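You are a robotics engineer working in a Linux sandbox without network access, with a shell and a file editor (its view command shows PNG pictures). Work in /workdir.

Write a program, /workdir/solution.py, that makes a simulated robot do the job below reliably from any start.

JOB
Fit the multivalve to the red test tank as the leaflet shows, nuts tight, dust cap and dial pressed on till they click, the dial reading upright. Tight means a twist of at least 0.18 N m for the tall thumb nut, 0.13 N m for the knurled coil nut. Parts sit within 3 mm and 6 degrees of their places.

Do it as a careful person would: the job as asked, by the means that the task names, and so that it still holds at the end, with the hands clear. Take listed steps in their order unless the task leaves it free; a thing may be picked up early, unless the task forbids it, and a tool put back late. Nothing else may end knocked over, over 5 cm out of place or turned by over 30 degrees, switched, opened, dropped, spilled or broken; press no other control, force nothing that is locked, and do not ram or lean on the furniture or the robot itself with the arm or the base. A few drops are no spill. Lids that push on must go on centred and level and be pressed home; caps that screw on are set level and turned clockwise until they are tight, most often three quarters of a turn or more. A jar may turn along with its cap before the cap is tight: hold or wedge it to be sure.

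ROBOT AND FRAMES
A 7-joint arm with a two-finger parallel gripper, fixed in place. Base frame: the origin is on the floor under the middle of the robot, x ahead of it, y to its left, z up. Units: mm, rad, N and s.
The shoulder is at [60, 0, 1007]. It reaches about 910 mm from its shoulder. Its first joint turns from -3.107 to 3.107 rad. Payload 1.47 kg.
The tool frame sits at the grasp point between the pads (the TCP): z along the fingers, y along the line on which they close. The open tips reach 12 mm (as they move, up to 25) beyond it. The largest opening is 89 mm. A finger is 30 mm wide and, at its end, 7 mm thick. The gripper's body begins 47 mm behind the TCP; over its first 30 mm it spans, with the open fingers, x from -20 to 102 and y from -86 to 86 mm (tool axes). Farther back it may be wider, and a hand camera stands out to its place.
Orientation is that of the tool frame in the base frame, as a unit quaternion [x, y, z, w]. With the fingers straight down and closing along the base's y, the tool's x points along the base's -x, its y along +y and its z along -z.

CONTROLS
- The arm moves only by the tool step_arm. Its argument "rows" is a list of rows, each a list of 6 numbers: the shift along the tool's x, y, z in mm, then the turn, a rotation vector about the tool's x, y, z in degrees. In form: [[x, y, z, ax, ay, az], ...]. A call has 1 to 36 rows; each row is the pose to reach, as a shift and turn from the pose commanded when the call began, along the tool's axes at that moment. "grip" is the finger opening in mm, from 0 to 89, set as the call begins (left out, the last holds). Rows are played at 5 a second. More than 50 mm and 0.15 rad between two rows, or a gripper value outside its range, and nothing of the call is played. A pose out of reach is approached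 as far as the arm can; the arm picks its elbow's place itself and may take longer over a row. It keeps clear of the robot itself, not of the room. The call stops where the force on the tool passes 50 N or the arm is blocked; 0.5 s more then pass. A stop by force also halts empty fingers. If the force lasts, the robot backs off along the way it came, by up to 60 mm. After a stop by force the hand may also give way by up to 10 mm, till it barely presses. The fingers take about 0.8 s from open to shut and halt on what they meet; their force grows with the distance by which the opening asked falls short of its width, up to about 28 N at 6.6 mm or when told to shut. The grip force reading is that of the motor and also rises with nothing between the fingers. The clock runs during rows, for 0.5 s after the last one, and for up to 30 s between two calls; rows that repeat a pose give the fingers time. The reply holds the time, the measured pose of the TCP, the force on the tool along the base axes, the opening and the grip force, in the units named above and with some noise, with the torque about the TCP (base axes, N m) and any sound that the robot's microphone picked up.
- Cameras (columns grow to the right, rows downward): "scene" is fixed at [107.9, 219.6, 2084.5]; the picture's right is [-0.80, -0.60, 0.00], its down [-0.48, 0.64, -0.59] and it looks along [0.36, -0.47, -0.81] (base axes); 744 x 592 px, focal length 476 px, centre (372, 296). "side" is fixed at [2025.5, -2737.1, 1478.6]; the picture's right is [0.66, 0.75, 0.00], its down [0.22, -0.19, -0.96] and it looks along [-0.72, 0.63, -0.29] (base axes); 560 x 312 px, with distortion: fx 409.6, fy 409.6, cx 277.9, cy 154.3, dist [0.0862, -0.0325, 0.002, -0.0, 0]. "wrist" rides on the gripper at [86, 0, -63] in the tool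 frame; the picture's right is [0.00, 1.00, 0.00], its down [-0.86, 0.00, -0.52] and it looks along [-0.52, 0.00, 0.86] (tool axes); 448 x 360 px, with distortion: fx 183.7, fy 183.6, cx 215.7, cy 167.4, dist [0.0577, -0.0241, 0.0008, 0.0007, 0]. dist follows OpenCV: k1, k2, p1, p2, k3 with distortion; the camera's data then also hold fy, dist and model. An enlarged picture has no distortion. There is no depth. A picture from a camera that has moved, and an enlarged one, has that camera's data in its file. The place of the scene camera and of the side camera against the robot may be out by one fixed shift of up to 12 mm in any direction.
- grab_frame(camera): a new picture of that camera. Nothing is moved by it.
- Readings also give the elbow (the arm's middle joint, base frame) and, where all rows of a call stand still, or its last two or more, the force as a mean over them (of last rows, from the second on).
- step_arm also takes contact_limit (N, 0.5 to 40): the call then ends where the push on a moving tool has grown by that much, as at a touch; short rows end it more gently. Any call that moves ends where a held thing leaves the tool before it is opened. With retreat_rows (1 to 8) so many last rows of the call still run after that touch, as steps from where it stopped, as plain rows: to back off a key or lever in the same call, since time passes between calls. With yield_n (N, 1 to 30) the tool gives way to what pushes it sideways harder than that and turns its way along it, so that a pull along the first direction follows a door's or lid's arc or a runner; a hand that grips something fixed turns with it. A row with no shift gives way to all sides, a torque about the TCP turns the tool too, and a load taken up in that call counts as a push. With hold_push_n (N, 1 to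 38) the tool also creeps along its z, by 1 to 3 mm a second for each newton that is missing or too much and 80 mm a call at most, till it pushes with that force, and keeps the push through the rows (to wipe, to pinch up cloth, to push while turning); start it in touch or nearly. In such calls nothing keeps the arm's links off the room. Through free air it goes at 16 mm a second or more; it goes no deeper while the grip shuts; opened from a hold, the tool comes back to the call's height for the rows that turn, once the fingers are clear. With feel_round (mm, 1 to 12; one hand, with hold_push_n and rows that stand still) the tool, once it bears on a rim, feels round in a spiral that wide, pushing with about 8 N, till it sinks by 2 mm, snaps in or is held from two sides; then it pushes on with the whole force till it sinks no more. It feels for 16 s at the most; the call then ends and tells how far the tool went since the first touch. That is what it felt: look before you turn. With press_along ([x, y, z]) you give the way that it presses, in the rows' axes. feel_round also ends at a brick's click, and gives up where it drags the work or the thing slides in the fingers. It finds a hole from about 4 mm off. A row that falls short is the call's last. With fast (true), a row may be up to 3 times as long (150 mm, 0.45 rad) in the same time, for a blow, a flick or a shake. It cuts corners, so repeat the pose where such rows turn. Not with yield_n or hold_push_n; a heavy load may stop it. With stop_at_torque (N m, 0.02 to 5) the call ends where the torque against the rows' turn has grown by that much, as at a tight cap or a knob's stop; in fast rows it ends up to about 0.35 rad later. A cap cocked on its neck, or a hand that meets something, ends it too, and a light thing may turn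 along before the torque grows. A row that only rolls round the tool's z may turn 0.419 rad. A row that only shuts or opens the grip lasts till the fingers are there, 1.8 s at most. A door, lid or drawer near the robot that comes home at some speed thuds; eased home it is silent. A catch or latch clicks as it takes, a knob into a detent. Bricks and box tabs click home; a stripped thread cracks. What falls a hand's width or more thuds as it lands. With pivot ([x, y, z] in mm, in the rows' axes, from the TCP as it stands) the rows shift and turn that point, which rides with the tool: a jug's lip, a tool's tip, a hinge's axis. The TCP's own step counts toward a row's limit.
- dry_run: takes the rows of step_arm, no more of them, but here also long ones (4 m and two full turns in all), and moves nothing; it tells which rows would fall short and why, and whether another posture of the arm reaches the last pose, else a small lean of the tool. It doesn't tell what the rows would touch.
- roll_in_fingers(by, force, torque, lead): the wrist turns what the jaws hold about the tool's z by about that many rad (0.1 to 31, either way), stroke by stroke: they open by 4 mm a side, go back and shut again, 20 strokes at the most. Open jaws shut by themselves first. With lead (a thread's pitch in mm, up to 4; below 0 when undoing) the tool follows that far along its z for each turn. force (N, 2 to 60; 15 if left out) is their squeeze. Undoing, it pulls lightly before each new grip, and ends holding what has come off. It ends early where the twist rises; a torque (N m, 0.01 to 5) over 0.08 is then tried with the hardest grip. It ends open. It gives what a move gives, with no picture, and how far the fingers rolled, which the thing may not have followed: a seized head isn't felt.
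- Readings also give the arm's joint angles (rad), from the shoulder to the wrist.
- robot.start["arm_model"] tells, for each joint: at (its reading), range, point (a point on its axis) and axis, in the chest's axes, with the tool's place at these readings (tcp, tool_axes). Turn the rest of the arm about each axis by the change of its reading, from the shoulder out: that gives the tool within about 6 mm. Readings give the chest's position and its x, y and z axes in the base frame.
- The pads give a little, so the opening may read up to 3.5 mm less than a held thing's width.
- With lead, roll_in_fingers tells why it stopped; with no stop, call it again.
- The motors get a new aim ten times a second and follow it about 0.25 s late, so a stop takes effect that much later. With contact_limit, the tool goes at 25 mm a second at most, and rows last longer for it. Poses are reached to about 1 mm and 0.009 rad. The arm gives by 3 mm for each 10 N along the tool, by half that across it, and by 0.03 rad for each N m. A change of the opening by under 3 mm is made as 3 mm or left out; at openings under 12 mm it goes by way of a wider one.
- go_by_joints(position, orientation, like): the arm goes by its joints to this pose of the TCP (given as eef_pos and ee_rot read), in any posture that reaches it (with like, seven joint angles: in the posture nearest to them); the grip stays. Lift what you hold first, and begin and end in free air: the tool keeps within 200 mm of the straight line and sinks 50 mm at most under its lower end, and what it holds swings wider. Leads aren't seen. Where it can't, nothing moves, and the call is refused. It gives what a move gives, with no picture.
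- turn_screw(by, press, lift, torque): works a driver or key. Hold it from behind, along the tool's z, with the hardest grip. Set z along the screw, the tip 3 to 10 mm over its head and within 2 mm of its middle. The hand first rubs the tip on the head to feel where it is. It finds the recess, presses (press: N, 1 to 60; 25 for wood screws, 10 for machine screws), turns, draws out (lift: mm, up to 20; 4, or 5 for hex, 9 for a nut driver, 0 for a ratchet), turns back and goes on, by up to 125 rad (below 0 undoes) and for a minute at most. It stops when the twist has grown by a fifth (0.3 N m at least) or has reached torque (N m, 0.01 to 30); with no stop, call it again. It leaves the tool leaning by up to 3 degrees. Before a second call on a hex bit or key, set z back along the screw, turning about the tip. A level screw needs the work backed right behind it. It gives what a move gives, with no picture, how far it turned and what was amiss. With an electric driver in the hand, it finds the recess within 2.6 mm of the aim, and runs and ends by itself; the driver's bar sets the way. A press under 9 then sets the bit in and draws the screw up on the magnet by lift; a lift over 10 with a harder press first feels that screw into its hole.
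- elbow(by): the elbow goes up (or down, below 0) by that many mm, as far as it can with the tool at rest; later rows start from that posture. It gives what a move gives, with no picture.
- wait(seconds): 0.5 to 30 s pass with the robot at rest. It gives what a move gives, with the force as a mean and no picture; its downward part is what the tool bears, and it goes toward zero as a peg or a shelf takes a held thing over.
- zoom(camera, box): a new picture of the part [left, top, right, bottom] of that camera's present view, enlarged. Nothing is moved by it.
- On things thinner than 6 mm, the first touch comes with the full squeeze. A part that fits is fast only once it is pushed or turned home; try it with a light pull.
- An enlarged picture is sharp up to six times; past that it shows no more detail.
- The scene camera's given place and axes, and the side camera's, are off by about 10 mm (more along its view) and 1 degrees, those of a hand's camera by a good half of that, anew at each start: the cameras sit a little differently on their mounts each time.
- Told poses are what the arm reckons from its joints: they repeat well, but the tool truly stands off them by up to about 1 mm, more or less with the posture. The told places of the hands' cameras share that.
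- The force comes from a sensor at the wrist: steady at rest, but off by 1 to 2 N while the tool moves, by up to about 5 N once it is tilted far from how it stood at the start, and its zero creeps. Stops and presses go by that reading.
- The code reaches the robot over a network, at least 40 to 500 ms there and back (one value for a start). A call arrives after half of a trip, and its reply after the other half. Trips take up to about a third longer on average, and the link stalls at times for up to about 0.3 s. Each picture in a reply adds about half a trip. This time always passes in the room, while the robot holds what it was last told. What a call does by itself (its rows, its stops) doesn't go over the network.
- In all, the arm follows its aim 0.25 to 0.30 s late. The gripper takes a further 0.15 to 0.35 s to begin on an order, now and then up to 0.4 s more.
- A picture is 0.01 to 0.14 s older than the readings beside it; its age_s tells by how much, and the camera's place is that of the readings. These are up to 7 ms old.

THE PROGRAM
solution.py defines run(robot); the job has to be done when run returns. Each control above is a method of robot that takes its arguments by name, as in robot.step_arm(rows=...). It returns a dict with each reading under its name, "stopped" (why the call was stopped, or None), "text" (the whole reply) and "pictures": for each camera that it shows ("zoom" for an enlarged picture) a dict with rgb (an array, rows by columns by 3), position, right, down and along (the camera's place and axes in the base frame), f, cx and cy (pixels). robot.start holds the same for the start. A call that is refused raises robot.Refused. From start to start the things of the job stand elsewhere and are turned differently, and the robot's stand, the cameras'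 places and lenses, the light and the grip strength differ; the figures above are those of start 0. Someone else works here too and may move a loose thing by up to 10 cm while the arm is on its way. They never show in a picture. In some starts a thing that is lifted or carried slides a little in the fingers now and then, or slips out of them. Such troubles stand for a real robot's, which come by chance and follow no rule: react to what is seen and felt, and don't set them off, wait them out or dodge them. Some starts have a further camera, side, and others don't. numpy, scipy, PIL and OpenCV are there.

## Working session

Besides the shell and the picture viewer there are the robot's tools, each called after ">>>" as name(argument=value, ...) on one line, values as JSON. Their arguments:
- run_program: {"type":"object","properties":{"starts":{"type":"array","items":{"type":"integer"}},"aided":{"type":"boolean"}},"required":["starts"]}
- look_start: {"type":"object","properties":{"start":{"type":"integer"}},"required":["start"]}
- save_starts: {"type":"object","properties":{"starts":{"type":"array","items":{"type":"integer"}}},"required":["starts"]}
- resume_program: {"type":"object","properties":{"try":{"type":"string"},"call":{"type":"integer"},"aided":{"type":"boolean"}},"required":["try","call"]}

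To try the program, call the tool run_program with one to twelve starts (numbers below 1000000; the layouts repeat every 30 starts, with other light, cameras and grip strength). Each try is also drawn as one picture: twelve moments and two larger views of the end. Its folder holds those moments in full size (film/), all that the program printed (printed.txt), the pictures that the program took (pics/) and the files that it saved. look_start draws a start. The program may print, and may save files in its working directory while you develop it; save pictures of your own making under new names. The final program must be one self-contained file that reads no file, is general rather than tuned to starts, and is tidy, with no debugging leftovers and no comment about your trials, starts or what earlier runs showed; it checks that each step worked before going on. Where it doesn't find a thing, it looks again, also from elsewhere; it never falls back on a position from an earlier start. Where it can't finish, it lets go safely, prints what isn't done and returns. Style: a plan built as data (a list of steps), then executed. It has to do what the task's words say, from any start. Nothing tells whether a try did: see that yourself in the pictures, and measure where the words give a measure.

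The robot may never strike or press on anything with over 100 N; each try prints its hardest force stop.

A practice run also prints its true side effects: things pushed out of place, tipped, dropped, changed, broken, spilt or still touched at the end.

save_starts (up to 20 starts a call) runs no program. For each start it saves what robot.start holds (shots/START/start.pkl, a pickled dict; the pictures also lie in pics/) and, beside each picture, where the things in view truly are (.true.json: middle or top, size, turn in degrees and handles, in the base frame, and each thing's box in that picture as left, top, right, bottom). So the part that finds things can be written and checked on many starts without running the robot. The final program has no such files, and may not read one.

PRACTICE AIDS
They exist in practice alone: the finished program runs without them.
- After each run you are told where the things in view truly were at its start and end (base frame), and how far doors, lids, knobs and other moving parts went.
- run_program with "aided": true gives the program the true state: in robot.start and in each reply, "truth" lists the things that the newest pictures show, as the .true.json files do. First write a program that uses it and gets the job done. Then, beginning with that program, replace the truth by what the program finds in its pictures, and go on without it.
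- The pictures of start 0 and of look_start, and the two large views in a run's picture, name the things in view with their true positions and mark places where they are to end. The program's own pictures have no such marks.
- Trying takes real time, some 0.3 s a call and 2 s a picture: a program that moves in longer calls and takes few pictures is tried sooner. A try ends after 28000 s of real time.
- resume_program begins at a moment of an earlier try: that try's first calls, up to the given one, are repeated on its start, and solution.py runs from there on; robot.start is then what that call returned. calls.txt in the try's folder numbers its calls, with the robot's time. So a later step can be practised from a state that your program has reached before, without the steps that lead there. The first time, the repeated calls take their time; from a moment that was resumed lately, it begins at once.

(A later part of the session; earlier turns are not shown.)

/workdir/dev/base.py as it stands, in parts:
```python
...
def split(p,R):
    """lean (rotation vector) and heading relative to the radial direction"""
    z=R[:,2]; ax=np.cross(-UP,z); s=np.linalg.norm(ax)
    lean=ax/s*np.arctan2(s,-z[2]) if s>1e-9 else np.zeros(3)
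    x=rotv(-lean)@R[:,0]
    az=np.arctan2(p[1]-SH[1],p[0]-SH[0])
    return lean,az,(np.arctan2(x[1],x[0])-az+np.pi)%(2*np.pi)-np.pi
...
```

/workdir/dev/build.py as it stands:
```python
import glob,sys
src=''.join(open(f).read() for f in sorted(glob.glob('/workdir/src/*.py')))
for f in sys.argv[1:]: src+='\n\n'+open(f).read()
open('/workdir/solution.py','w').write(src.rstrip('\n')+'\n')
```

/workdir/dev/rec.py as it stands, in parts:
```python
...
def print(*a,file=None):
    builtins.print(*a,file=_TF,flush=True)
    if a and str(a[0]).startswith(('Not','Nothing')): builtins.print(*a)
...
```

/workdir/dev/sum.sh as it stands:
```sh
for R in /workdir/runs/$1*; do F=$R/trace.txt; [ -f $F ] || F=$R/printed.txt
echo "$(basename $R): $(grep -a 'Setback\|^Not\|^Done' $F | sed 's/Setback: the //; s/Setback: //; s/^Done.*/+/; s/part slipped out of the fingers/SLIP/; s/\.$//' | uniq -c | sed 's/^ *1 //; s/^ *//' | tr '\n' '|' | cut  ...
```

>>> run_program(starts=[300,301,302,303,304,305,306,307,308,309,310,311])

```text
start 300: the program ran to its end; ended at 1200 s after 551 calls; force stops 0; side effects: none; picture: runs/047_start300/film.png
truly, at the start (base frame, mm): seal ring middle [746.0, -152.0, 753.0], turned -45.0 degrees; multivalve middle [908.0, -88.0, 799.0], turned -45.0 degrees; valve coil middle [575.0, 217.0, 754.0], turned 79.0 degrees; tall thumb nut middle [773.0, -60.0, 753.0], turned 175.0 degrees; tall thumb nut middle [595.0, 118.0, 753.0], turned -162.0 degrees; dust cap middle [450.0, 61.0, 748.0], turned -84.0 degrees; level dial middle [644.0, 150.0, 748.0], turned 41.0 degrees; knurled coil nut middle [576.0, 6.0, 747.0], turned -159.0 degrees
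truly, at the end (base frame, mm): multivalve middle [731.0, 33.0, 810.0], turned -45.0 degrees; valve coil middle [756.0, 34.0, 841.0], turned -44.0 degrees; tall thumb nut middle [684.0, 79.0, 838.0], turned -174.0 degrees; tall thumb nut middle [778.0, -14.0, 838.0], turned -32.0 degrees; dust cap middle [725.0, 7.0, 840.0], turned -126.0 degrees; level dial middle [716.0, 48.0, 844.0], turned -45.0 degrees; knurled coil nut middle [755.0, 33.0, 862.0], turned 75.0 degrees; multivalve leaflet middle [964.0, 112.0, 873.0], turned -38.0 degrees
Setback: the arm did not get through: it fell short.
Done: seal ring round the collar.
Done: multivalve on the studs.
Done: first thumb nut tight.
Done: second thumb nut tight.
Done: dust cap clicked on.
Setback: the part slipped out of the fingers.
Done: dial clicked on upright.
Done: coil on its post.
Done: coil nut tight.

start 301: the program ran to its end; ended at 1105 s after 436 calls; force stops 0; side effects: none; picture: runs/047_start301/film.png
truly, at the start (base frame, mm): seal ring middle [677.0, -79.0, 753.0], turned -36.0 degrees; multivalve middle [837.0, -17.0, 799.0], turned -45.0 degrees; valve coil middle [570.0, 202.0, 754.0], turned -118.0 degrees; tall thumb nut middle [603.0, 264.0, 753.0], turned -180.0 degrees; tall thumb nut middle [571.0, -66.0, 753.0], turned 98.0 degrees; dust cap middle [785.0, -73.0, 748.0], turned 60.0 degrees; level dial middle [513.0, 48.0, 748.0], turned 108.0 degrees; knurled coil nut middle [760.0, -173.0, 747.0], turned 81.0 degrees
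truly, at the end (base frame, mm): multivalve middle [660.0, 103.0, 810.0], turned -45.0 degrees; valve coil middle [685.0, 104.0, 841.0], turned -46.0 degrees; tall thumb nut middle [707.0, 57.0, 838.0], turned -9.0 degrees; tall thumb nut middle [614.0, 150.0, 838.0], turned -139.0 degrees; dust cap middle [654.0, 77.0, 840.0], turned 74.0 degrees; level dial middle [645.0, 118.0, 844.0], turned -44.0 degrees; knurled coil nut middle [684.0, 103.0, 862.0], turned -53.0 degrees; multivalve leaflet middle [898.0, 255.0, 873.0], turned -41.0 degrees
Done: seal ring round the collar.
Done: multivalve on the studs.
Done: first thumb nut tight.
Done: second thumb nut tight.
Done: dust cap clicked on.
Done: dial clicked on upright.
Setback: the coil is no longer where it was seen.
Done: coil on its post.
Done: coil nut tight.

start 302: the program ran to its end; ended at 1313 s after 565 calls; force stops 0; side effects: none; picture: runs/047_start302/film.png
truly, at the start (base frame, mm): seal ring middle [537.0, 475.0, 753.0], turned -2.0 degrees; multivalve middle [604.0, 630.0, 799.0], turned 0.0 degrees; valve coil middle [258.0, 538.0, 754.0], turned -51.0 degrees; tall thumb nut middle [331.0, 698.0, 753.0], turned -165.0 degrees; tall thumb nut middle [392.0, 439.0, 753.0], turned -111.0 degrees; dust cap middle [183.0, 448.0, 748.0], turned 125.0 degrees; level dial middle [452.0, 488.0, 748.0], turned -5.0 degrees; knurled coil nut middle [491.0, 564.0, 747.0], turned 66.0 degrees
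truly, at the end (base frame, mm): seal ring middle [391.0, 590.0, 812.0], turned -82.0 degrees; multivalve middle [394.0, 590.0, 810.0], turned 0.0 degrees; valve coil middle [411.0, 610.0, 841.0], turned -1.0 degrees; tall thumb nut middle [328.0, 590.0, 838.0], turned 67.0 degrees; tall thumb nut middle [460.0, 590.0, 838.0], turned -104.0 degrees; dust cap middle [409.0, 567.0, 840.0], turned 167.0 degrees; level dial middle [373.0, 590.0, 844.0], turned 1.0 degrees; knurled coil nut middle [411.0, 607.0, 862.0], turned -61.0 degrees; multivalve leaflet middle [353.0, 883.0, 873.0], turned -10.0 degrees
Done: seal ring round the collar.
Done: multivalve on the studs.
Setback: the part slipped out of the fingers.
Setback: the part slipped out of the fingers.
Done: first thumb nut tight.
Done: second thumb nut tight.
Done: dust cap clicked on.
Done: dial clicked on upright.
Done: coil on its post.
Done: coil nut tight.

start 303: the program ran to its end; ended at 1149 s after 410 calls; force stops 0; side effects: none; picture: runs/047_start303/film.png
truly, at the start (base frame, mm): seal ring middle [675.0, -152.0, 753.0], turned -45.0 degrees; multivalve middle [837.0, -88.0, 799.0], turned -45.0 degrees; valve coil middle [670.0, 249.0, 754.0], turned 45.0 degrees; tall thumb nut middle [443.0, 142.0, 753.0], turned 20.0 degrees; tall thumb nut middle [452.0, 53.0, 753.0], turned -34.0 degrees; dust cap middle [605.0, 153.0, 748.0], turned 131.0 degrees; level dial middle [779.0, -173.0, 748.0], turned -137.0 degrees; knurled coil nut middle [516.0, 89.0, 747.0], turned 22.0 degrees
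truly, at the end (base frame, mm): multivalve middle [661.0, 32.0, 810.0], turned -45.0 degrees; valve coil middle [687.0, 34.0, 841.0], turned -45.0 degrees; tall thumb nut middle [707.0, -14.0, 838.0], turned -111.0 degrees; tall thumb nut middle [614.0, 79.0, 838.0], turned -129.0 degrees; dust cap middle [655.0, 6.0, 840.0], turned 128.0 degrees; level dial middle [646.0, 47.0, 844.0], turned -45.0 degrees; knurled coil nut middle [685.0, 32.0, 862.0], turned -163.0 degrees; multivalve leaflet middle [937.0, 162.0, 873.0], turned -39.0 degrees
Done: seal ring round the collar.
Done: multivalve on the studs.
Done: first thumb nut tight.
Done: second thumb nut tight.
Done: dust cap clicked on.
Done: dial clicked on upright.
Done: coil on its post.
Done: coil nut tight.

start 304: the program ran to its end; ended at 1143 s after 473 calls; force stops 0; side effects: none; picture: runs/047_start304/film.png
truly, at the start (base frame, mm): seal ring middle [635.0, -46.0, 753.0], turned -46.0 degrees; multivalve middle [802.0, 19.0, 799.0], turned -45.0 degrees; valve coil middle [458.0, 159.0, 754.0], turned 13.0 degrees; tall thumb nut middle [527.0, 277.0, 753.0], turned 89.0 degrees; tall thumb nut middle [621.0, 342.0, 753.0], turned -141.0 degrees; dust cap middle [586.0, 308.0, 748.0], turned -178.0 degrees; level dial middle [707.0, 231.0, 748.0], turned -45.0 degrees; knurled coil nut middle [494.0, 227.0, 747.0], turned 142.0 degrees
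truly, at the end (base frame, mm): multivalve middle [626.0, 138.0, 810.0], turned -45.0 degrees; valve coil middle [651.0, 140.0, 841.0], turned -44.0 degrees; tall thumb nut middle [672.0, 92.0, 838.0], turned -68.0 degrees; tall thumb nut middle [578.0, 185.0, 838.0], turned -4.0 degrees; dust cap middle [619.0, 112.0, 840.0], turned -132.0 degrees; level dial middle [611.0, 153.0, 844.0], turned -45.0 degrees; knurled coil nut middle [650.0, 138.0, 862.0], turned -40.0 degrees; multivalve leaflet middle [869.0, 324.0, 873.0], turned -51.0 degrees
Done: seal ring round the collar.
Done: multivalve on the studs.
Done: first thumb nut tight.
Setback: the thumb nut is no longer where it was seen.
Done: second thumb nut tight.
Done: dust cap clicked on.
Done: dial clicked on upright.
Done: coil on its post.
Setback: the part slipped out of the fingers.
Done: coil nut tight.

start 305: the program ran to its end; ended at 1840 s after 848 calls; force stops 0; side effects: none; picture: runs/047_start305/film.png
truly, at the start (base frame, mm): seal ring middle [677.0, 23.0, 753.0], turned -4.0 degrees; multivalve middle [754.0, 180.0, 799.0], turned 0.0 degrees; valve coil middle [574.0, 287.0, 754.0], turned -11.0 degrees; tall thumb nut middle [389.0, 244.0, 753.0], turned -124.0 degrees; tall thumb nut middle [600.0, -27.0, 753.0], turned -109.0 degrees; dust cap middle [764.0, -3.0, 748.0], turned -132.0 degrees; level dial middle [462.0, 9.0, 748.0], turned 16.0 degrees; knurled coil nut middle [410.0, 76.0, 747.0], turned 1.0 degrees
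truly, at the end (base frame, mm): seal ring middle [541.0, 140.0, 812.0], turned -2.0 degrees; multivalve middle [545.0, 140.0, 810.0], turned 0.0 degrees; valve coil middle [562.0, 159.0, 841.0], turned 0.0 degrees; tall thumb nut middle [610.0, 140.0, 838.0], turned -7.0 degrees; tall thumb nut middle [478.0, 140.0, 838.0], turned 116.0 degrees; dust cap middle [559.0, 117.0, 840.0], turned -148.0 degrees; level dial middle [524.0, 140.0, 844.0], turned 1.0 degrees; knurled coil nut middle [562.0, 157.0, 862.0], turned -116.0 degrees; multivalve leaflet middle [549.0, 448.0, 873.0], turned -2.0 degrees
Done: seal ring round the collar.
Done: multivalve on the studs.
Setback: the part slipped out of the fingers.
Done: first thumb nut tight.
Done: second thumb nut tight.
Done: dust cap clicked on.
Setback: the dial is no longer where it was seen.
Setback: the part slipped out of the fingers.
Setback: there is no way to carry the dial.
Setback: the dial could not be brought into a good grasp.
Setback: the dial could not be brought into a good grasp.
Done: dial clicked on upright.
Done: coil on its post.
Done: coil nut tight.

start 306: the program ran to its end; ended at 1088 s after 417 calls; force stops 0; side effects: none; picture: runs/047_start306/film.png
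truly, at the start (base frame, mm): seal ring middle [708.0, -120.0, 753.0], turned -42.0 degrees; multivalve middle [873.0, -52.0, 799.0], turned -45.0 degrees; valve coil middle [442.0, 104.0, 754.0], turned -22.0 degrees; tall thumb nut middle [619.0, 209.0, 753.0], turned -180.0 degrees; tall thumb nut middle [529.0, 197.0, 753.0], turned 167.0 degrees; dust cap middle [553.0, 138.0, 748.0], turned 128.0 degrees; level dial middle [531.0, -24.0, 748.0], turned 119.0 degrees; knurled coil nut middle [464.0, 191.0, 747.0], turned -112.0 degrees
truly, at the end (base frame, mm): seal ring middle [693.0, 71.0, 812.0], turned -40.0 degrees; multivalve middle [696.0, 67.0, 810.0], turned -45.0 degrees; valve coil middle [721.0, 69.0, 841.0], turned -44.0 degrees; tall thumb nut middle [649.0, 115.0, 838.0], turned -21.0 degrees; tall thumb nut middle [742.0, 21.0, 838.0], turned -21.0 degrees; dust cap middle [690.0, 41.0, 840.0], turned 174.0 degrees; level dial middle [681.0, 82.0, 844.0], turned -43.0 degrees; knurled coil nut middle [720.0, 68.0, 862.0], turned 82.0 degrees; multivalve leaflet middle [922.0, 280.0, 873.0], turned -44.0 degrees
Done: seal ring round the collar.
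Done: multivalve on the studs.
Done: first thumb nut tight.
Done: second thumb nut tight.
Done: dust cap clicked on.
Done: dial clicked on upright.
Done: coil on its post.
Done: coil nut tight.

start 307: the program ran to its end; ended at 1341 s after 557 calls; force stops 0; side effects: none; picture: runs/047_start307/film.png
truly, at the start (base frame, mm): seal ring middle [585.0, 370.0, 753.0], turned 0.0 degrees; multivalve middle [654.0, 530.0, 799.0], turned 0.0 degrees; valve coil middle [541.0, 538.0, 754.0], turned -171.0 degrees; tall thumb nut middle [447.0, 591.0, 753.0], turned -1.0 degrees; tall thumb nut middle [305.0, 419.0, 753.0], turned -22.0 degrees; dust cap middle [243.0, 356.0, 748.0], turned -147.0 degrees; level dial middle [300.0, 488.0, 748.0], turned 7.0 degrees; knurled coil nut middle [252.0, 458.0, 747.0], turned 91.0 degrees
truly, at the end (base frame, mm): multivalve middle [444.0, 490.0, 810.0], turned 1.0 degrees; valve coil middle [461.0, 509.0, 841.0], turned 0.0 degrees; tall thumb nut middle [378.0, 490.0, 838.0], turned -19.0 degrees; tall thumb nut middle [510.0, 490.0, 838.0], turned -125.0 degrees; dust cap middle [459.0, 467.0, 840.0], turned 154.0 degrees; level dial middle [423.0, 490.0, 844.0], turned 2.0 degrees; knurled coil nut middle [461.0, 507.0, 862.0], turned -95.0 degrees; multivalve leaflet middle [547.0, 786.0, 873.0], turned 5.0 degrees
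Setback: the part slipped out of the fingers.
Done: seal ring round the collar.
Setback: the part slipped out of the fingers.
Done: multivalve on the studs.
Setback: the thumb nut is no longer where it was seen.
Done: first thumb nut tight.
Setback: the part slipped out of the fingers.
Setback: the part slipped out of the fingers.
Done: second thumb nut tight.
Done: dust cap clicked on.
Done: dial clicked on upright.
Done: coil on its post.
Done: coil nut tight.

start 308: the program ran to its end; ended at 1074 s after 444 calls; force stops 1, the hardest at 50 N; side effects: none; picture: runs/047_start308/film.png
truly, at the start (base frame, mm): seal ring middle [746.0, -152.0, 753.0], turned -45.0 degrees; multivalve middle [908.0, -88.0, 799.0], turned -45.0 degrees; valve coil middle [592.0, 187.0, 754.0], turned 26.0 degrees; tall thumb nut middle [602.0, 103.0, 753.0], turned 138.0 degrees; tall thumb nut middle [679.0, -173.0, 753.0], turned 42.0 degrees; dust cap middle [586.0, -55.0, 748.0], turned 163.0 degrees; level dial middle [657.0, 234.0, 748.0], turned -78.0 degrees; knurled coil nut middle [811.0, -123.0, 747.0], turned -10.0 degrees
truly, at the end (base frame, mm): multivalve middle [731.0, 33.0, 810.0], turned -45.0 degrees; valve coil middle [756.0, 34.0, 841.0], turned -43.0 degrees; tall thumb nut middle [778.0, -14.0, 838.0], turned -84.0 degrees; tall thumb nut middle [684.0, 79.0, 838.0], turned 147.0 degrees; dust cap middle [725.0, 7.0, 840.0], turned 120.0 degrees; level dial middle [716.0, 48.0, 844.0], turned -44.0 degrees; knurled coil nut middle [755.0, 33.0, 862.0], turned -127.0 degrees; multivalve leaflet middle [974.0, 236.0, 873.0], turned -62.0 degrees
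Done: seal ring round the collar.
Done: multivalve on the studs.
Setback: the thumb nut is no longer where it was seen.
Done: first thumb nut tight.
Done: second thumb nut tight.
Done: dust cap clicked on.
Done: dial clicked on upright.
Done: coil on its post.
Done: coil nut tight.

start 309: the program ran to its end; ended at 1286 s after 468 calls; force stops 0; side effects: none; picture: runs/047_start309/film.png
truly, at the start (base frame, mm): seal ring middle [635.0, 170.0, 753.0], turned 0.0 degrees; multivalve middle [704.0, 330.0, 799.0], turned 0.0 degrees; valve coil middle [381.0, 166.0, 754.0], turned -69.0 degrees; tall thumb nut middle [273.0, 169.0, 753.0], turned 69.0 degrees; tall thumb nut middle [496.0, 131.0, 753.0], turned -1.0 degrees; dust cap middle [600.0, 95.0, 748.0], turned 14.0 degrees; knurled coil nut middle [543.0, 159.0, 747.0], turned -156.0 degrees
truly, at the end (base frame, mm): multivalve middle [494.0, 289.0, 810.0], turned 0.0 degrees; valve coil middle [511.0, 309.0, 841.0], turned 0.0 degrees; tall thumb nut middle [560.0, 290.0, 838.0], turned -43.0 degrees; tall thumb nut middle [428.0, 290.0, 838.0], turned -114.0 degrees; dust cap middle [508.0, 266.0, 840.0], turned -1.0 degrees; level dial middle [473.0, 289.0, 844.0], turned 1.0 degrees; knurled coil nut middle [511.0, 306.0, 862.0], turned 102.0 degrees; multivalve leaflet middle [556.0, 575.0, 873.0], turned 10.0 degrees
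Done: seal ring round the collar.
Done: multivalve on the studs.
Done: first thumb nut tight.
Done: second thumb nut tight.
Done: dust cap clicked on.
Done: dial clicked on upright.
Done: coil on its post.
Setback: the coil nut has turned in the fingers.
Done: coil nut tight.

start 310: the program ran to its end; ended at 1139 s after 442 calls; force stops 0; side effects: none; picture: runs/047_start310/film.png
truly, at the start (base frame, mm): seal ring middle [425.0, 162.0, 753.0], turned -44.0 degrees; multivalve middle [590.0, 231.0, 799.0], turned -45.0 degrees; valve coil middle [228.0, 362.0, 754.0], turned -168.0 degrees; tall thumb nut middle [250.0, 435.0, 753.0], turned 175.0 degrees; tall thumb nut middle [549.0, 410.0, 753.0], turned -56.0 degrees; dust cap middle [369.0, 213.0, 748.0], turned -80.0 degrees; level dial middle [172.0, 420.0, 748.0], turned 39.0 degrees; knurled coil nut middle [349.0, 481.0, 747.0], turned 105.0 degrees
truly, at the end (base frame, mm): seal ring middle [410.0, 354.0, 812.0], turned -30.0 degrees; multivalve middle [413.0, 351.0, 810.0], turned -45.0 degrees; valve coil middle [438.0, 353.0, 841.0], turned -47.0 degrees; tall thumb nut middle [460.0, 304.0, 838.0], turned -96.0 degrees; tall thumb nut middle [366.0, 397.0, 838.0], turned 83.0 degrees; dust cap middle [407.0, 325.0, 840.0], turned -55.0 degrees; level dial middle [398.0, 366.0, 844.0], turned -44.0 degrees; knurled coil nut middle [437.0, 351.0, 862.0], turned -87.0 degrees; multivalve leaflet middle [622.0, 543.0, 873.0], turned -41.0 degrees
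Done: seal ring round the collar.
Setback: the part slipped out of the fingers.
Done: multivalve on the studs.
Setback: the thumb nut is no longer where it was seen.
Done: first thumb nut tight.
Done: second thumb nut tight.
Done: dust cap clicked on.
Done: dial clicked on upright.
Done: coil on its post.
Done: coil nut tight.

start 311: the program ran to its end; ended at 1240 s after 492 calls; force stops 0; side effects: none; picture: runs/047_start311/film.png
truly, at the start (base frame, mm): seal ring middle [485.0, 420.0, 753.0], turned 0.0 degrees; multivalve middle [554.0, 580.0, 799.0], turned 0.0 degrees; valve coil middle [162.0, 675.0, 754.0], turned -133.0 degrees; tall thumb nut middle [217.0, 566.0, 753.0], turned -176.0 degrees; tall thumb nut middle [157.0, 588.0, 753.0], turned -138.0 degrees; dust cap middle [187.0, 453.0, 748.0], turned -35.0 degrees; level dial middle [488.0, 487.0, 748.0], turned 9.0 degrees; knurled coil nut middle [176.0, 383.0, 747.0], turned -118.0 degrees
truly, at the end (base frame, mm): multivalve middle [344.0, 540.0, 810.0], turned 0.0 degrees; valve coil middle [361.0, 559.0, 841.0], turned 0.0 degrees; tall thumb nut middle [278.0, 540.0, 838.0], turned 0.0 degrees; tall thumb nut middle [410.0, 540.0, 838.0], turned -8.0 degrees; dust cap middle [358.0, 517.0, 840.0], turned 38.0 degrees; level dial middle [323.0, 540.0, 844.0], turned 1.0 degrees; knurled coil nut middle [361.0, 557.0, 862.0], turned 103.0 degrees; multivalve leaflet middle [299.0, 840.0, 873.0], turned -5.0 degrees
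Done: seal ring round the collar.
Setback: the part slipped out of the fingers.
Done: multivalve on the studs.
Setback: the part slipped out of the fingers.
Done: first thumb nut tight.
Done: second thumb nut tight.
Setback: the part slipped out of the fingers.
Done: dust cap clicked on.
Done: dial clicked on upright.
Done: coil on its post.
Done: coil nut tight.
```

```bash
cd /workdir && ls runs/047_start308 runs/047_start308/film; cat > dev/verify.py <<'EOF'
import sys,re,numpy as np
# reads "start N" / "truly, at the start" / "truly, at the end" lines from stdin
SEAT={'valve coil':[(20.8,19.2,841)],'tall thumb nut':[(-62.7,0,838),(70.3,0,838)],'dust cap':[(17.8,-23.2,840)],'level dial':[(-17.5,0,844)],'knurled coil nut':[(20.8,17.2,862)],'multivalve':[(3.8,0,810)],'seal ring':[(0,0,812)]}
def parse(l): return [(n.strip(),np.array(eval(p)),float(t)) for n,p,t in re.findall(r'([a-z ]+) middle (\[[^]]*\]), turned (-?[\d.]+)',l)]
for l in sys.stdin:
    n,a,b=l.split('|'); v=[x for x in parse(a) if x[0]=='multivalve'][0]; y=np.radians(v[2]); Rm=np.array([[np.cos(y),-np.sin(y)],[np.sin(y),np.cos(y)]])
    tank=v[1][:2]-Rm@(213.5,40); out=[]; names=[]
    for name,p,t in parse(b):
        if name not in SEAT: continue
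        q=np.r_[Rm.T@(p[:2]-tank),p[2]]; d=min(np.linalg.norm(q-s) for s in SEAT[name]); names.append(name)
        out.append((d,abs((t-v[2]+180)%360-180) if name in('multivalve','valve coil','level dial') else 0))
    out=np.array(out); print(n,'parts',len(out),'worst place %.1f mm, worst turn %.0f deg'%tuple(out.max(0)))
EOF
python3 dev/verify.py <<'EOF'
300|multivalve middle [908.0, -88.0, 799.0], turned -45.0|multivalve middle [731.0, 33.0, 810.0], turned -45.0 degrees; valve coil middle [756.0, 34.0, 841.0], turned -44.0 degrees; tall thumb nut middle [684.0, 79.0, 838.0], turned -174.0 degrees; tall thumb nut middle [778.0, -14.0, 838.0], turned -32.0 degrees; dust cap middle [725.0, 7.0, 840.0], turned -126.0 degrees; level dial middle [716.0, 48.0, 844.0], turned -45.0 degrees; knurled coil nut middle [755.0, 33.0, 862.0], turned 75.0 degrees
301|multivalve middle [837.0, -17.0, 799.0], turned -45.0|multivalve middle [660.0, 103.0, 810.0], turned -45.0 degrees; valve coil middle [685.0, 104.0, 841.0], turned -46.0 degrees; tall thumb nut middle [707.0, 57.0, 838.0], turned -9.0 degrees; tall thumb nut middle [614.0, 150.0, 838.0], turned -139.0 degrees; dust cap middle [654.0, 77.0, 840.0], turned 74.0 degrees; level dial middle [645.0, 118.0, 844.0], turned -44.0 degrees; knurled coil nut middle [684.0, 103.0, 862.0], turned -53.0
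302|multivalve middle [604.0, 630.0, 799.0], turned 0.0|seal ring middle [391.0, 590.0, 812.0], turned -82.0 degrees; multivalve middle [394.0, 590.0, 810.0], turned 0.0 degrees; valve coil middle [411.0, 610.0, 841.0], turned -1.0 degrees; tall thumb nut middle [328.0, 590.0, 838.0], turned 67.0 degrees; tall thumb nut middle [460.0, 590.0, 838.0], turned -104.0 degrees; dust cap middle [409.0, 567.0, 840.0], turned 167.0 degrees; level dial middle [373.0, 590.0, 844.0], turned 1.0 degrees; knurled coil nut middle [411.0, 607.0, 862.0], turned -61.0
303|multivalve middle [837.0, -88.0, 799.0], turned -45.0|multivalve middle [661.0, 32.0, 810.0], turned -45.0 degrees; valve coil middle [687.0, 34.0, 841.0], turned -45.0 degrees; tall thumb nut middle [707.0, -14.0, 838.0], turned -111.0 degrees; tall thumb nut middle [614.0, 79.0, 838.0], turned -129.0 degrees; dust cap middle [655.0, 6.0, 840.0], turned 128.0 degrees; level dial middle [646.0, 47.0, 844.0], turned -45.0 degrees; knurled coil nut middle [685.0, 32.0, 862.0], turned -163.0
304|multivalve middle [802.0, 19.0, 799.0], turned -45.0|multivalve middle [626.0, 138.0, 810.0], turned -45.0 degrees; valve coil middle [651.0, 140.0, 841.0], turned -44.0 degrees; tall thumb nut middle [672.0, 92.0, 838.0], turned -68.0 degrees; tall thumb nut middle [578.0, 185.0, 838.0], turned -4.0 degrees; dust cap middle [619.0, 112.0, 840.0], turned -132.0 degrees; level dial middle [611.0, 153.0, 844.0], turned -45.0 degrees; knurled coil nut middle [650.0, 138.0, 862.0], turned -40.0
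305|multivalve middle [754.0, 180.0, 799.0], turned 0.0|seal ring middle [541.0, 140.0, 812.0], turned -2.0 degrees; multivalve middle [545.0, 140.0, 810.0], turned 0.0 degrees; valve coil middle [562.0, 159.0, 841.0], turned 0.0 degrees; tall thumb nut middle [610.0, 140.0, 838.0], turned -7.0 degrees; tall thumb nut middle [478.0, 140.0, 838.0], turned 116.0 degrees; dust cap middle [559.0, 117.0, 840.0], turned -148.0 degrees; level dial middle [524.0, 140.0, 844.0], turned 1.0 degrees; knurled coil nut middle [562.0, 157.0, 862.0], turned -116.0
306|multivalve middle [873.0, -52.0, 799.0], turned -45.0|seal ring middle [693.0, 71.0, 812.0], turned -40.0 degrees; multivalve middle [696.0, 67.0, 810.0], turned -45.0 degrees; valve coil middle [721.0, 69.0, 841.0], turned -44.0 degrees; tall thumb nut middle [649.0, 115.0, 838.0], turned -21.0 degrees; tall thumb nut middle [742.0, 21.0, 838.0], turned -21.0 degrees; dust cap middle [690.0, 41.0, 840.0], turned 174.0 degrees; level dial middle [681.0, 82.0, 844.0], turned -43.0 degrees; knurled coil nut middle [720.0, 68.0, 862.0], turned 82.0
307|multivalve middle [654.0, 530.0, 799.0], turned 0.0|multivalve middle [444.0, 490.0, 810.0], turned 1.0 degrees; valve coil middle [461.0, 509.0, 841.0], turned 0.0 degrees; tall thumb nut middle [378.0, 490.0, 838.0], turned -19.0 degrees; tall thumb nut middle [510.0, 490.0, 838.0], turned -125.0 degrees; dust cap middle [459.0, 467.0, 840.0], turned 154.0 degrees; level dial middle [423.0, 490.0, 844.0], turned 2.0 degrees; knurled coil nut middle [461.0, 507.0, 862.0], turned -95.0
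308|multivalve middle [908.0, -88.0, 799.0], turned -45.0|multivalve middle [731.0, 33.0, 810.0], turned -45.0 degrees; valve coil middle [756.0, 34.0, 841.0], turned -43.0 degrees; tall thumb nut middle [778.0, -14.0, 838.0], turned -84.0 degrees; tall thumb nut middle [684.0, 79.0, 838.0], turned 147.0 degrees; dust cap middle [725.0, 7.0, 840.0], turned 120.0 degrees; level dial middle [716.0, 48.0, 844.0], turned -44.0 degrees; knurled coil nut middle [755.0, 33.0, 862.0], turned -127.0
309|multivalve middle [704.0, 330.0, 799.0], turned 0.0|multivalve middle [494.0, 289.0, 810.0], turned 0.0 degrees; valve coil middle [511.0, 309.0, 841.0], turned 0.0 degrees; tall thumb nut middle [560.0, 290.0, 838.0], turned -43.0 degrees; tall thumb nut middle [428.0, 290.0, 838.0], turned -114.0 degrees; dust cap middle [508.0, 266.0, 840.0], turned -1.0 degrees; level dial middle [473.0, 289.0, 844.0], turned 1.0 degrees; knurled coil nut middle [511.0, 306.0, 862.0], turned 102.0
310|multivalve middle [590.0, 231.0, 799.0], turned -45.0|seal ring middle [410.0, 354.0, 812.0], turned -30.0 degrees; multivalve middle [413.0, 351.0, 810.0], turned -45.0 degrees; valve coil middle [438.0, 353.0, 841.0], turned -47.0 degrees; tall thumb nut middle [460.0, 304.0, 838.0], turned -96.0 degrees; tall thumb nut middle [366.0, 397.0, 838.0], turned 83.0 degrees; dust cap middle [407.0, 325.0, 840.0], turned -55.0 degrees; level dial middle [398.0, 366.0, 844.0], turned -44.0 degrees; knurled coil nut middle [437.0, 351.0, 862.0], turned -87.0
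311|multivalve middle [554.0, 580.0, 799.0], turned 0.0|multivalve middle [344.0, 540.0, 810.0], turned 0.0 degrees; valve coil middle [361.0, 559.0, 841.0], turned 0.0 degrees; tall thumb nut middle [278.0, 540.0, 838.0], turned 0.0 degrees; tall thumb nut middle [410.0, 540.0, 838.0], turned -8.0 degrees; dust cap middle [358.0, 517.0, 840.0], turned 38.0 degrees; level dial middle [323.0, 540.0, 844.0], turned 1.0 degrees; knurled coil nut middle [361.0, 557.0, 862.0], turned 103.0
EOF
```

```text
runs/047_start308:
calls.txt
film
film.png
pics
printed.txt
solution.py

runs/047_start308/film:
00_0s.png
01_32s.png
02_63s.png
03_91s.png
04_122s.png
05_168s.png
06_220s.png
07_278s.png
08_456s.png
09_616s.png
10_851s.png
11_1074s.png
300 parts 7 worst place 1.3 mm, worst turn 1 deg
301 parts 7 worst place 1.2 mm, worst turn 1 deg
302 parts 8 worst place 0.9 mm, worst turn 1 deg
303 parts 7 worst place 1.1 mm, worst turn 0 deg
304 parts 7 worst place 1.2 mm, worst turn 1 deg
305 parts 8 worst place 1.0 mm, worst turn 1 deg
306 parts 8 worst place 1.5 mm, worst turn 2 deg
307 parts 7 worst place 0.8 mm, worst turn 2 deg
308 parts 7 worst place 1.3 mm, worst turn 2 deg
309 parts 7 worst place 1.2 mm, worst turn 1 deg
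310 parts 8 worst place 1.1 mm, worst turn 2 deg
311 parts 7 worst place 0.8 mm, worst turn 1 deg
```

View /workdir/runs/047_start308/film.png

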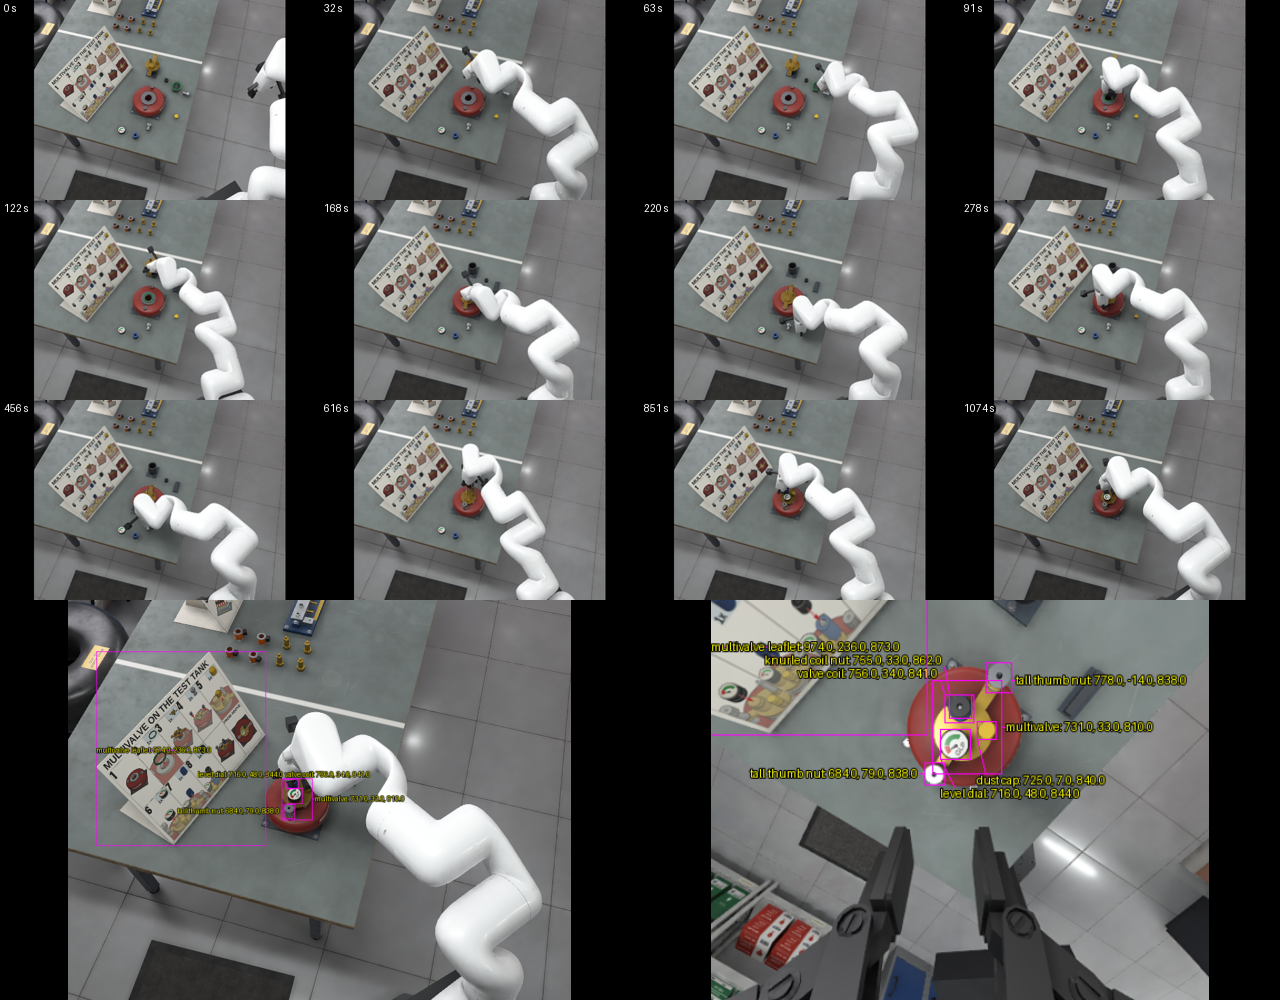

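```bash
cd /workdir && grep -v 'step_arm$\|zoom$\|dry_run$\|grab_frame$' runs/047_start308/calls.txt | head -20; python3 dev/build.py dev/rec.py dev/trace.py
```

```text
1 3.5 s go_by_joints
174 361.6 s roll_in_fingers
175 430.1 s roll_in_fingers
256 616.2 s roll_in_fingers
257 684.8 s roll_in_fingers
431 990.6 s roll_in_fingers
432 1058.4 s roll_in_fingers
```

>>> run_program(starts=[308,305,300], aided=true)

```text
start 308: the program ran to its end; ended at 1090 s after 429 calls; force stops 0; side effects: none; picture: runs/048_start308/film.png
truly, at the start (base frame, mm): seal ring middle [746.0, -152.0, 753.0], turned -45.0 degrees; multivalve middle [908.0, -88.0, 799.0], turned -45.0 degrees; valve coil middle [592.0, 187.0, 754.0], turned 26.0 degrees; tall thumb nut middle [602.0, 103.0, 753.0], turned 138.0 degrees; tall thumb nut middle [679.0, -173.0, 753.0], turned 42.0 degrees; dust cap middle [586.0, -55.0, 748.0], turned 163.0 degrees; level dial middle [657.0, 234.0, 748.0], turned -78.0 degrees; knurled coil nut middle [811.0, -123.0, 747.0], turned -10.0 degrees
truly, at the end (base frame, mm): multivalve middle [732.0, 33.0, 810.0], turned -45.0 degrees; valve coil middle [757.0, 34.0, 841.0], turned -43.0 degrees; tall thumb nut middle [778.0, -14.0, 838.0], turned -66.0 degrees; tall thumb nut middle [684.0, 79.0, 838.0], turned 147.0 degrees; dust cap middle [725.0, 7.0, 840.0], turned 117.0 degrees; level dial middle [717.0, 48.0, 844.0], turned -42.0 degrees; knurled coil nut middle [756.0, 33.0, 862.0], turned -154.0 degrees; multivalve leaflet middle [974.0, 236.0, 873.0], turned -62.0 degrees

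start 305: the program ran to its end; ended at 1046 s after 403 calls; force stops 0; side effects: none; picture: runs/048_start305/film.png
truly, at the start (base frame, mm): seal ring middle [677.0, 23.0, 753.0], turned -4.0 degrees; multivalve middle [754.0, 180.0, 799.0], turned 0.0 degrees; valve coil middle [574.0, 287.0, 754.0], turned -11.0 degrees; tall thumb nut middle [389.0, 244.0, 753.0], turned -124.0 degrees; tall thumb nut middle [600.0, -27.0, 753.0], turned -109.0 degrees; dust cap middle [764.0, -3.0, 748.0], turned -132.0 degrees; level dial middle [462.0, 9.0, 748.0], turned 16.0 degrees; knurled coil nut middle [410.0, 76.0, 747.0], turned 1.0 degrees
truly, at the end (base frame, mm): seal ring middle [540.0, 141.0, 812.0], turned -2.0 degrees; multivalve middle [545.0, 140.0, 810.0], turned 0.0 degrees; valve coil middle [562.0, 159.0, 841.0], turned 1.0 degrees; tall thumb nut middle [610.0, 140.0, 838.0], turned -11.0 degrees; tall thumb nut middle [478.0, 140.0, 838.0], turned -127.0 degrees; dust cap middle [559.0, 117.0, 840.0], turned -147.0 degrees; level dial middle [524.0, 140.0, 844.0], turned 1.0 degrees; knurled coil nut middle [561.0, 157.0, 862.0], turned -114.0 degrees; multivalve leaflet middle [549.0, 448.0, 873.0], turned -2.0 degrees

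start 300: the program ran to its end; ended at 1165 s after 520 calls; force stops 0; side effects: none; picture: runs/048_start300/film.png
truly, at the start (base frame, mm): seal ring middle [746.0, -152.0, 753.0], turned -45.0 degrees; multivalve middle [908.0, -88.0, 799.0], turned -45.0 degrees; valve coil middle [575.0, 217.0, 754.0], turned 79.0 degrees; tall thumb nut middle [773.0, -60.0, 753.0], turned 175.0 degrees; tall thumb nut middle [595.0, 118.0, 753.0], turned -162.0 degrees; dust cap middle [450.0, 61.0, 748.0], turned -84.0 degrees; level dial middle [644.0, 150.0, 748.0], turned 41.0 degrees; knurled coil nut middle [576.0, 6.0, 747.0], turned -159.0 degrees
truly, at the end (base frame, mm): multivalve middle [731.0, 33.0, 810.0], turned -45.0 degrees; valve coil middle [757.0, 34.0, 841.0], turned -43.0 degrees; tall thumb nut middle [684.0, 79.0, 838.0], turned -171.0 degrees; tall thumb nut middle [778.0, -14.0, 838.0], turned -19.0 degrees; dust cap middle [725.0, 7.0, 840.0], turned -22.0 degrees; level dial middle [717.0, 48.0, 844.0], turned -43.0 degrees; knurled coil nut middle [755.0, 33.0, 862.0], turned 56.0 degrees; multivalve leaflet middle [964.0, 112.0, 873.0], turned -38.0 degrees
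```

```bash
cd /workdir && sh dev/sum.sh 048; awk '{d=$2-p; p=$2; printf "%s:%s%.1f ", $1, ($4=="step_arm"?"":substr($4,1,1)), d} END{print ""}' runs/047_start308/calls.txt | fold -w 220 | sed -n 9,18p; grep -a "push" runs/048_start308/trace.txt | cut -c1-100; ls runs/047_start305/pics | wc -l;  ls runs/047_start305/pics | grep png | tr '\n' ' ' | cut -c1-1500
```

```text
048_start300: +|SLIP|2 +|SLIP|+|SLIP|4 +| [520 t1164] end real 1180
048_start305: 8 +| [403 t1046] end real 1084
048_start308: 2 +|thumb nut is no longer where it was seen|6 +| [429 t1090] end real 1140
223:d0.1 224:2.4 225:d0.1 226:z0.0 227:1.2 228:2.6 229:1.6 230:1.2 231:d0.3 232:6.6 233:z0.1 234:1.3 235:1.1 236:1.1 237:1.0 238:1.0 239:1.8 240:1.6 241:1.2 242:1.0 243:1.9 244:1.8 245:z0.0 246:1.4 247:d0.1 248:1.2 249:d
0.1 250:z0.1 251:1.1 252:2.6 253:1.0 254:1.0 255:1.0 256:r64.1 257:r68.6 258:1.6 259:1.2 260:1.4 261:1.8 262:z0.1 263:1.7 264:d0.2 265:4.3 266:g0.0 267:z0.4 268:4.2 269:d0.1 270:4.6 271:d0.1 272:z0.0 273:1.2 274:2.0 275:
1.6 276:1.2 277:d0.2 278:6.2 279:z0.1 280:1.2 281:z0.1 282:1.2 283:1.2 284:1.0 285:1.0 286:1.0 287:2.1 288:1.2 289:1.8 290:z0.1 291:1.8 292:d0.1 293:1.8 294:1.0 295:1.0 296:1.0 297:1.7 298:1.2 299:1.2 300:1.3 301:1.2 302
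:1.2 303:1.0 304:1.8 305:z0.1 306:1.1 307:d0.3 308:6.0 309:g0.1 310:z0.3 311:z1.2 312:5.8 313:d0.1 314:3.4 315:d0.1 316:z0.1 317:1.1 318:2.2 319:1.7 320:1.2 321:d0.4 322:5.6 323:z0.0 324:1.3 325:1.2 326:1.9 327:1.4 328:1
.8 329:z0.0 330:2.1 331:d0.1 332:1.8 333:1.0 334:1.1 335:1.0 336:1.9 337:1.2 338:1.2 339:1.2 340:1.2 341:1.2 342:1.2 343:1.2 344:1.0 345:1.9 346:z0.0 347:1.3 348:d0.2 349:4.8 350:g0.1 351:z0.3 352:d1.6 353:4.6 354:z0.1 3
55:4.2 356:d0.1 357:2.2 358:d0.1 359:z0.1 360:1.2 361:2.2 362:1.6 363:1.2 364:d0.2 365:7.0 366:z0.1 367:1.2 368:1.2 369:1.6 370:6.9 371:1.6 372:1.4 373:1.8 374:d0.2 375:2.6 376:z0.1 377:2.0 378:d0.2 379:4.4 380:g0.1 381:
z0.3 382:z0.3 383:z0.5 384:2.8 385:d0.1 386:2.4 387:d0.0 388:z0.1 389:1.2 390:2.2 391:1.4 392:1.2 393:d0.1 394:3.5 395:z0.0 396:1.2 397:2.3 398:1.6 399:1.8 400:2.4 401:d0.1 402:1.8 403:d0.0 404:z0.1 405:1.2 406:2.0 407:1
.6 408:1.2 409:d0.3 410:6.2 411:z0.0 412:1.3 413:1.2 414:1.0 415:1.0 416:1.0 417:1.4 418:1.6 419:1.2 420:1.0 421:1.9 422:1.8 423:z0.1 424:1.7 425:d0.0 426:1.3 427:d0.0 428:z0.1 429:1.2 430:2.0 431:r64.5 432:r67.8 433:1.6
 434:1.2 435:1.4 436:1.8 437:z0.1 438:z0.2 439:d0.5 440:3.6 441:z0.1 442:2.4 443:d0.2 444:2.2 
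[75 t153]   call step_arm {'hold_push_n': 6, 'feel_round': 3}  [718.1  35.5 823.6] [ 0.53 -0.4  -0.7
[76 t154]   call step_arm {'hold_push_n': 1}  [718.2  35.8 824.5] [-1.23 -1.52 -4.51]
[140 t273]   call step_arm {'hold_push_n': 6, 'feel_round': 3} stopped in row 3: it sank and bears a
[141 t274]   call step_arm {'hold_push_n': 1}  [684.7  79.2 875.3] [-0.51  0.06  1.17]
[273 t729]   push 11.7 [-0.54 -0.2   4.62] z 873.4
[274 t730]   push 15.62 [ 0.4  -0.09  7.36] z 873.3
[275 t731]   push 18.36 [ 0.43  0.2  11.54] z 873.3
[276 t733]   push 22.54 [-0.78  0.26 15.11] z 873.2
[277 t734]   push 26.11 [ 0.95 -0.41 17.56] z 872.3
[313 t785]   push 12.1 [-0.53  0.75  4.95] z 877.6
[314 t787]   push 15.95 [0.45 0.3  8.26] z 877.7
[315 t788]   push 19.259999999999998 [-1.15  0.12 12.99] z 877.5
[316 t789]   push 23.990000000000002 [-0.87  0.47 16.45] z 877.4
[317 t790]   push 27.45 [-0.85  0.58 20.58] z 877.2
[318 t791]   push 31.58 [-0.15 -0.02 23.23] z 876.9
[319 t793]   push 34.230000000000004 [ 1.99  0.36 26.32] z 876.4
[349 t840]   call step_arm {'hold_push_n': 6, 'feel_round': 3} stopped in row 3: it sank and bears a
[350 t841]   call step_arm {'hold_push_n': 1}  [764.   38.6 866.2] [-0.73 -0.6   0.12]
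[399 t915]   call step_arm {'hold_push_n': 6, 'feel_round': 3} stopped in row 3: it sank and bears a
[400 t917]   call step_arm {'hold_push_n': 1}  [754.1  32.  888.4] [-0.71 -0.01  1.16]
368
000_scene.png 000_side.png 000_wrist.png 004_wrist.png 005_zoom.png 007_zoom.png 010_zoom.png 013_zoom.png 015_zoom.png 018_zoom.png 023_wrist.png 024_zoom.png 025_zoom.png 026_zoom.png 027_zoom.png 029_zoom.png 030_zoom.png 031_zoom.png 033_zoom.png 034_zoom.png 040_wrist.png 041_zoom.png 047_wrist.png 048_zoom.png 054_zoom.png 064_zoom.png 071_zoom.png 079_zoom.png 080_wrist.png 086_zoom.png 095_zoom.png 097_zoom.png 110_zoom.png 114_wrist.png 115_zoom.png 116_zoom.png 122_zoom.png 131_zoom.png 142_zoom.png 150_zoom.png 160_zoom.png 174_wrist.png 175_zoom.png 178_wrist.png 179_zoom.png 180_zoom.png 186_zoom.png 195_zoom.png 204_zoom.png 212_zoom.png 222_zoom.png 229_zoom.png 245_zoom.png 250_zoom.png 265_zoom.png 269_wrist.png 270_zoom.png 275_zoom.png 283_zoom.png 292_zoom.png 299_zoom.png 309_zoom.png 316_zoom.png 327_zoom.png 332_zoom.png 346_zoom.png 350_wrist.png 351_zoom.png 356_zoom.png 363_zoom.png 365_zoom.png 377_zoom.png 392_zoom.png 396_wrist.png 397_zoom.png 398_zoom.png 399_zoom.png 405_zoom.png 410_wrist.png 411_zoom.png 412_zoom.png 415_wrist.png 416_zoom.png 421_zoom.png 435_wrist.png 436_zoom.png 439_wrist.png 440_zoom.png 441_zoom.png 446_zoom.png 462_wrist.png 463_zoom.png 466_wrist.png 467_zoom.png 472_zoom.png 479_zoom.png 487_wrist.png 488_zoom.png 489_zoom.png 490_zoom.png 494_wrist.png 495_zoom.png 498_zoom.png 503_zoom.png 510_zoom.png 518_wrist.png 519_zoom.png 522_zoom.png 528_zoom.png 535_zoom.png 543_wrist.png 544_zoom.png 547_zoom.png 552_zoom
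```

```bash
cd /workdir && python3 - <<'EOF'
import glob,re
from PIL import Image,ImageDraw
fs=[f for f in sorted(glob.glob('runs/047_start305/pics/*zoom.png')) if 395<int(f.split('/')[-1][:3])<760]
print(len(fs))
W=Image.new('RGB',(10*180,((len(fs)+9)//10)*145))
for i,f in enumerate(fs):
    im=Image.open(f).convert('RGB').resize((180,145)); ImageDraw.Draw(im).text((2,2),f.split('/')[-1][:3],fill=(255,255,0)); W.paste(im,((i%10)*180,(i//10)*145))
W.save('/tmp/a.png')
EOF
cat > solution.py <<'EOF'
def run(robot):
    print(robot.start["text"])
EOF
```

```text
63
```

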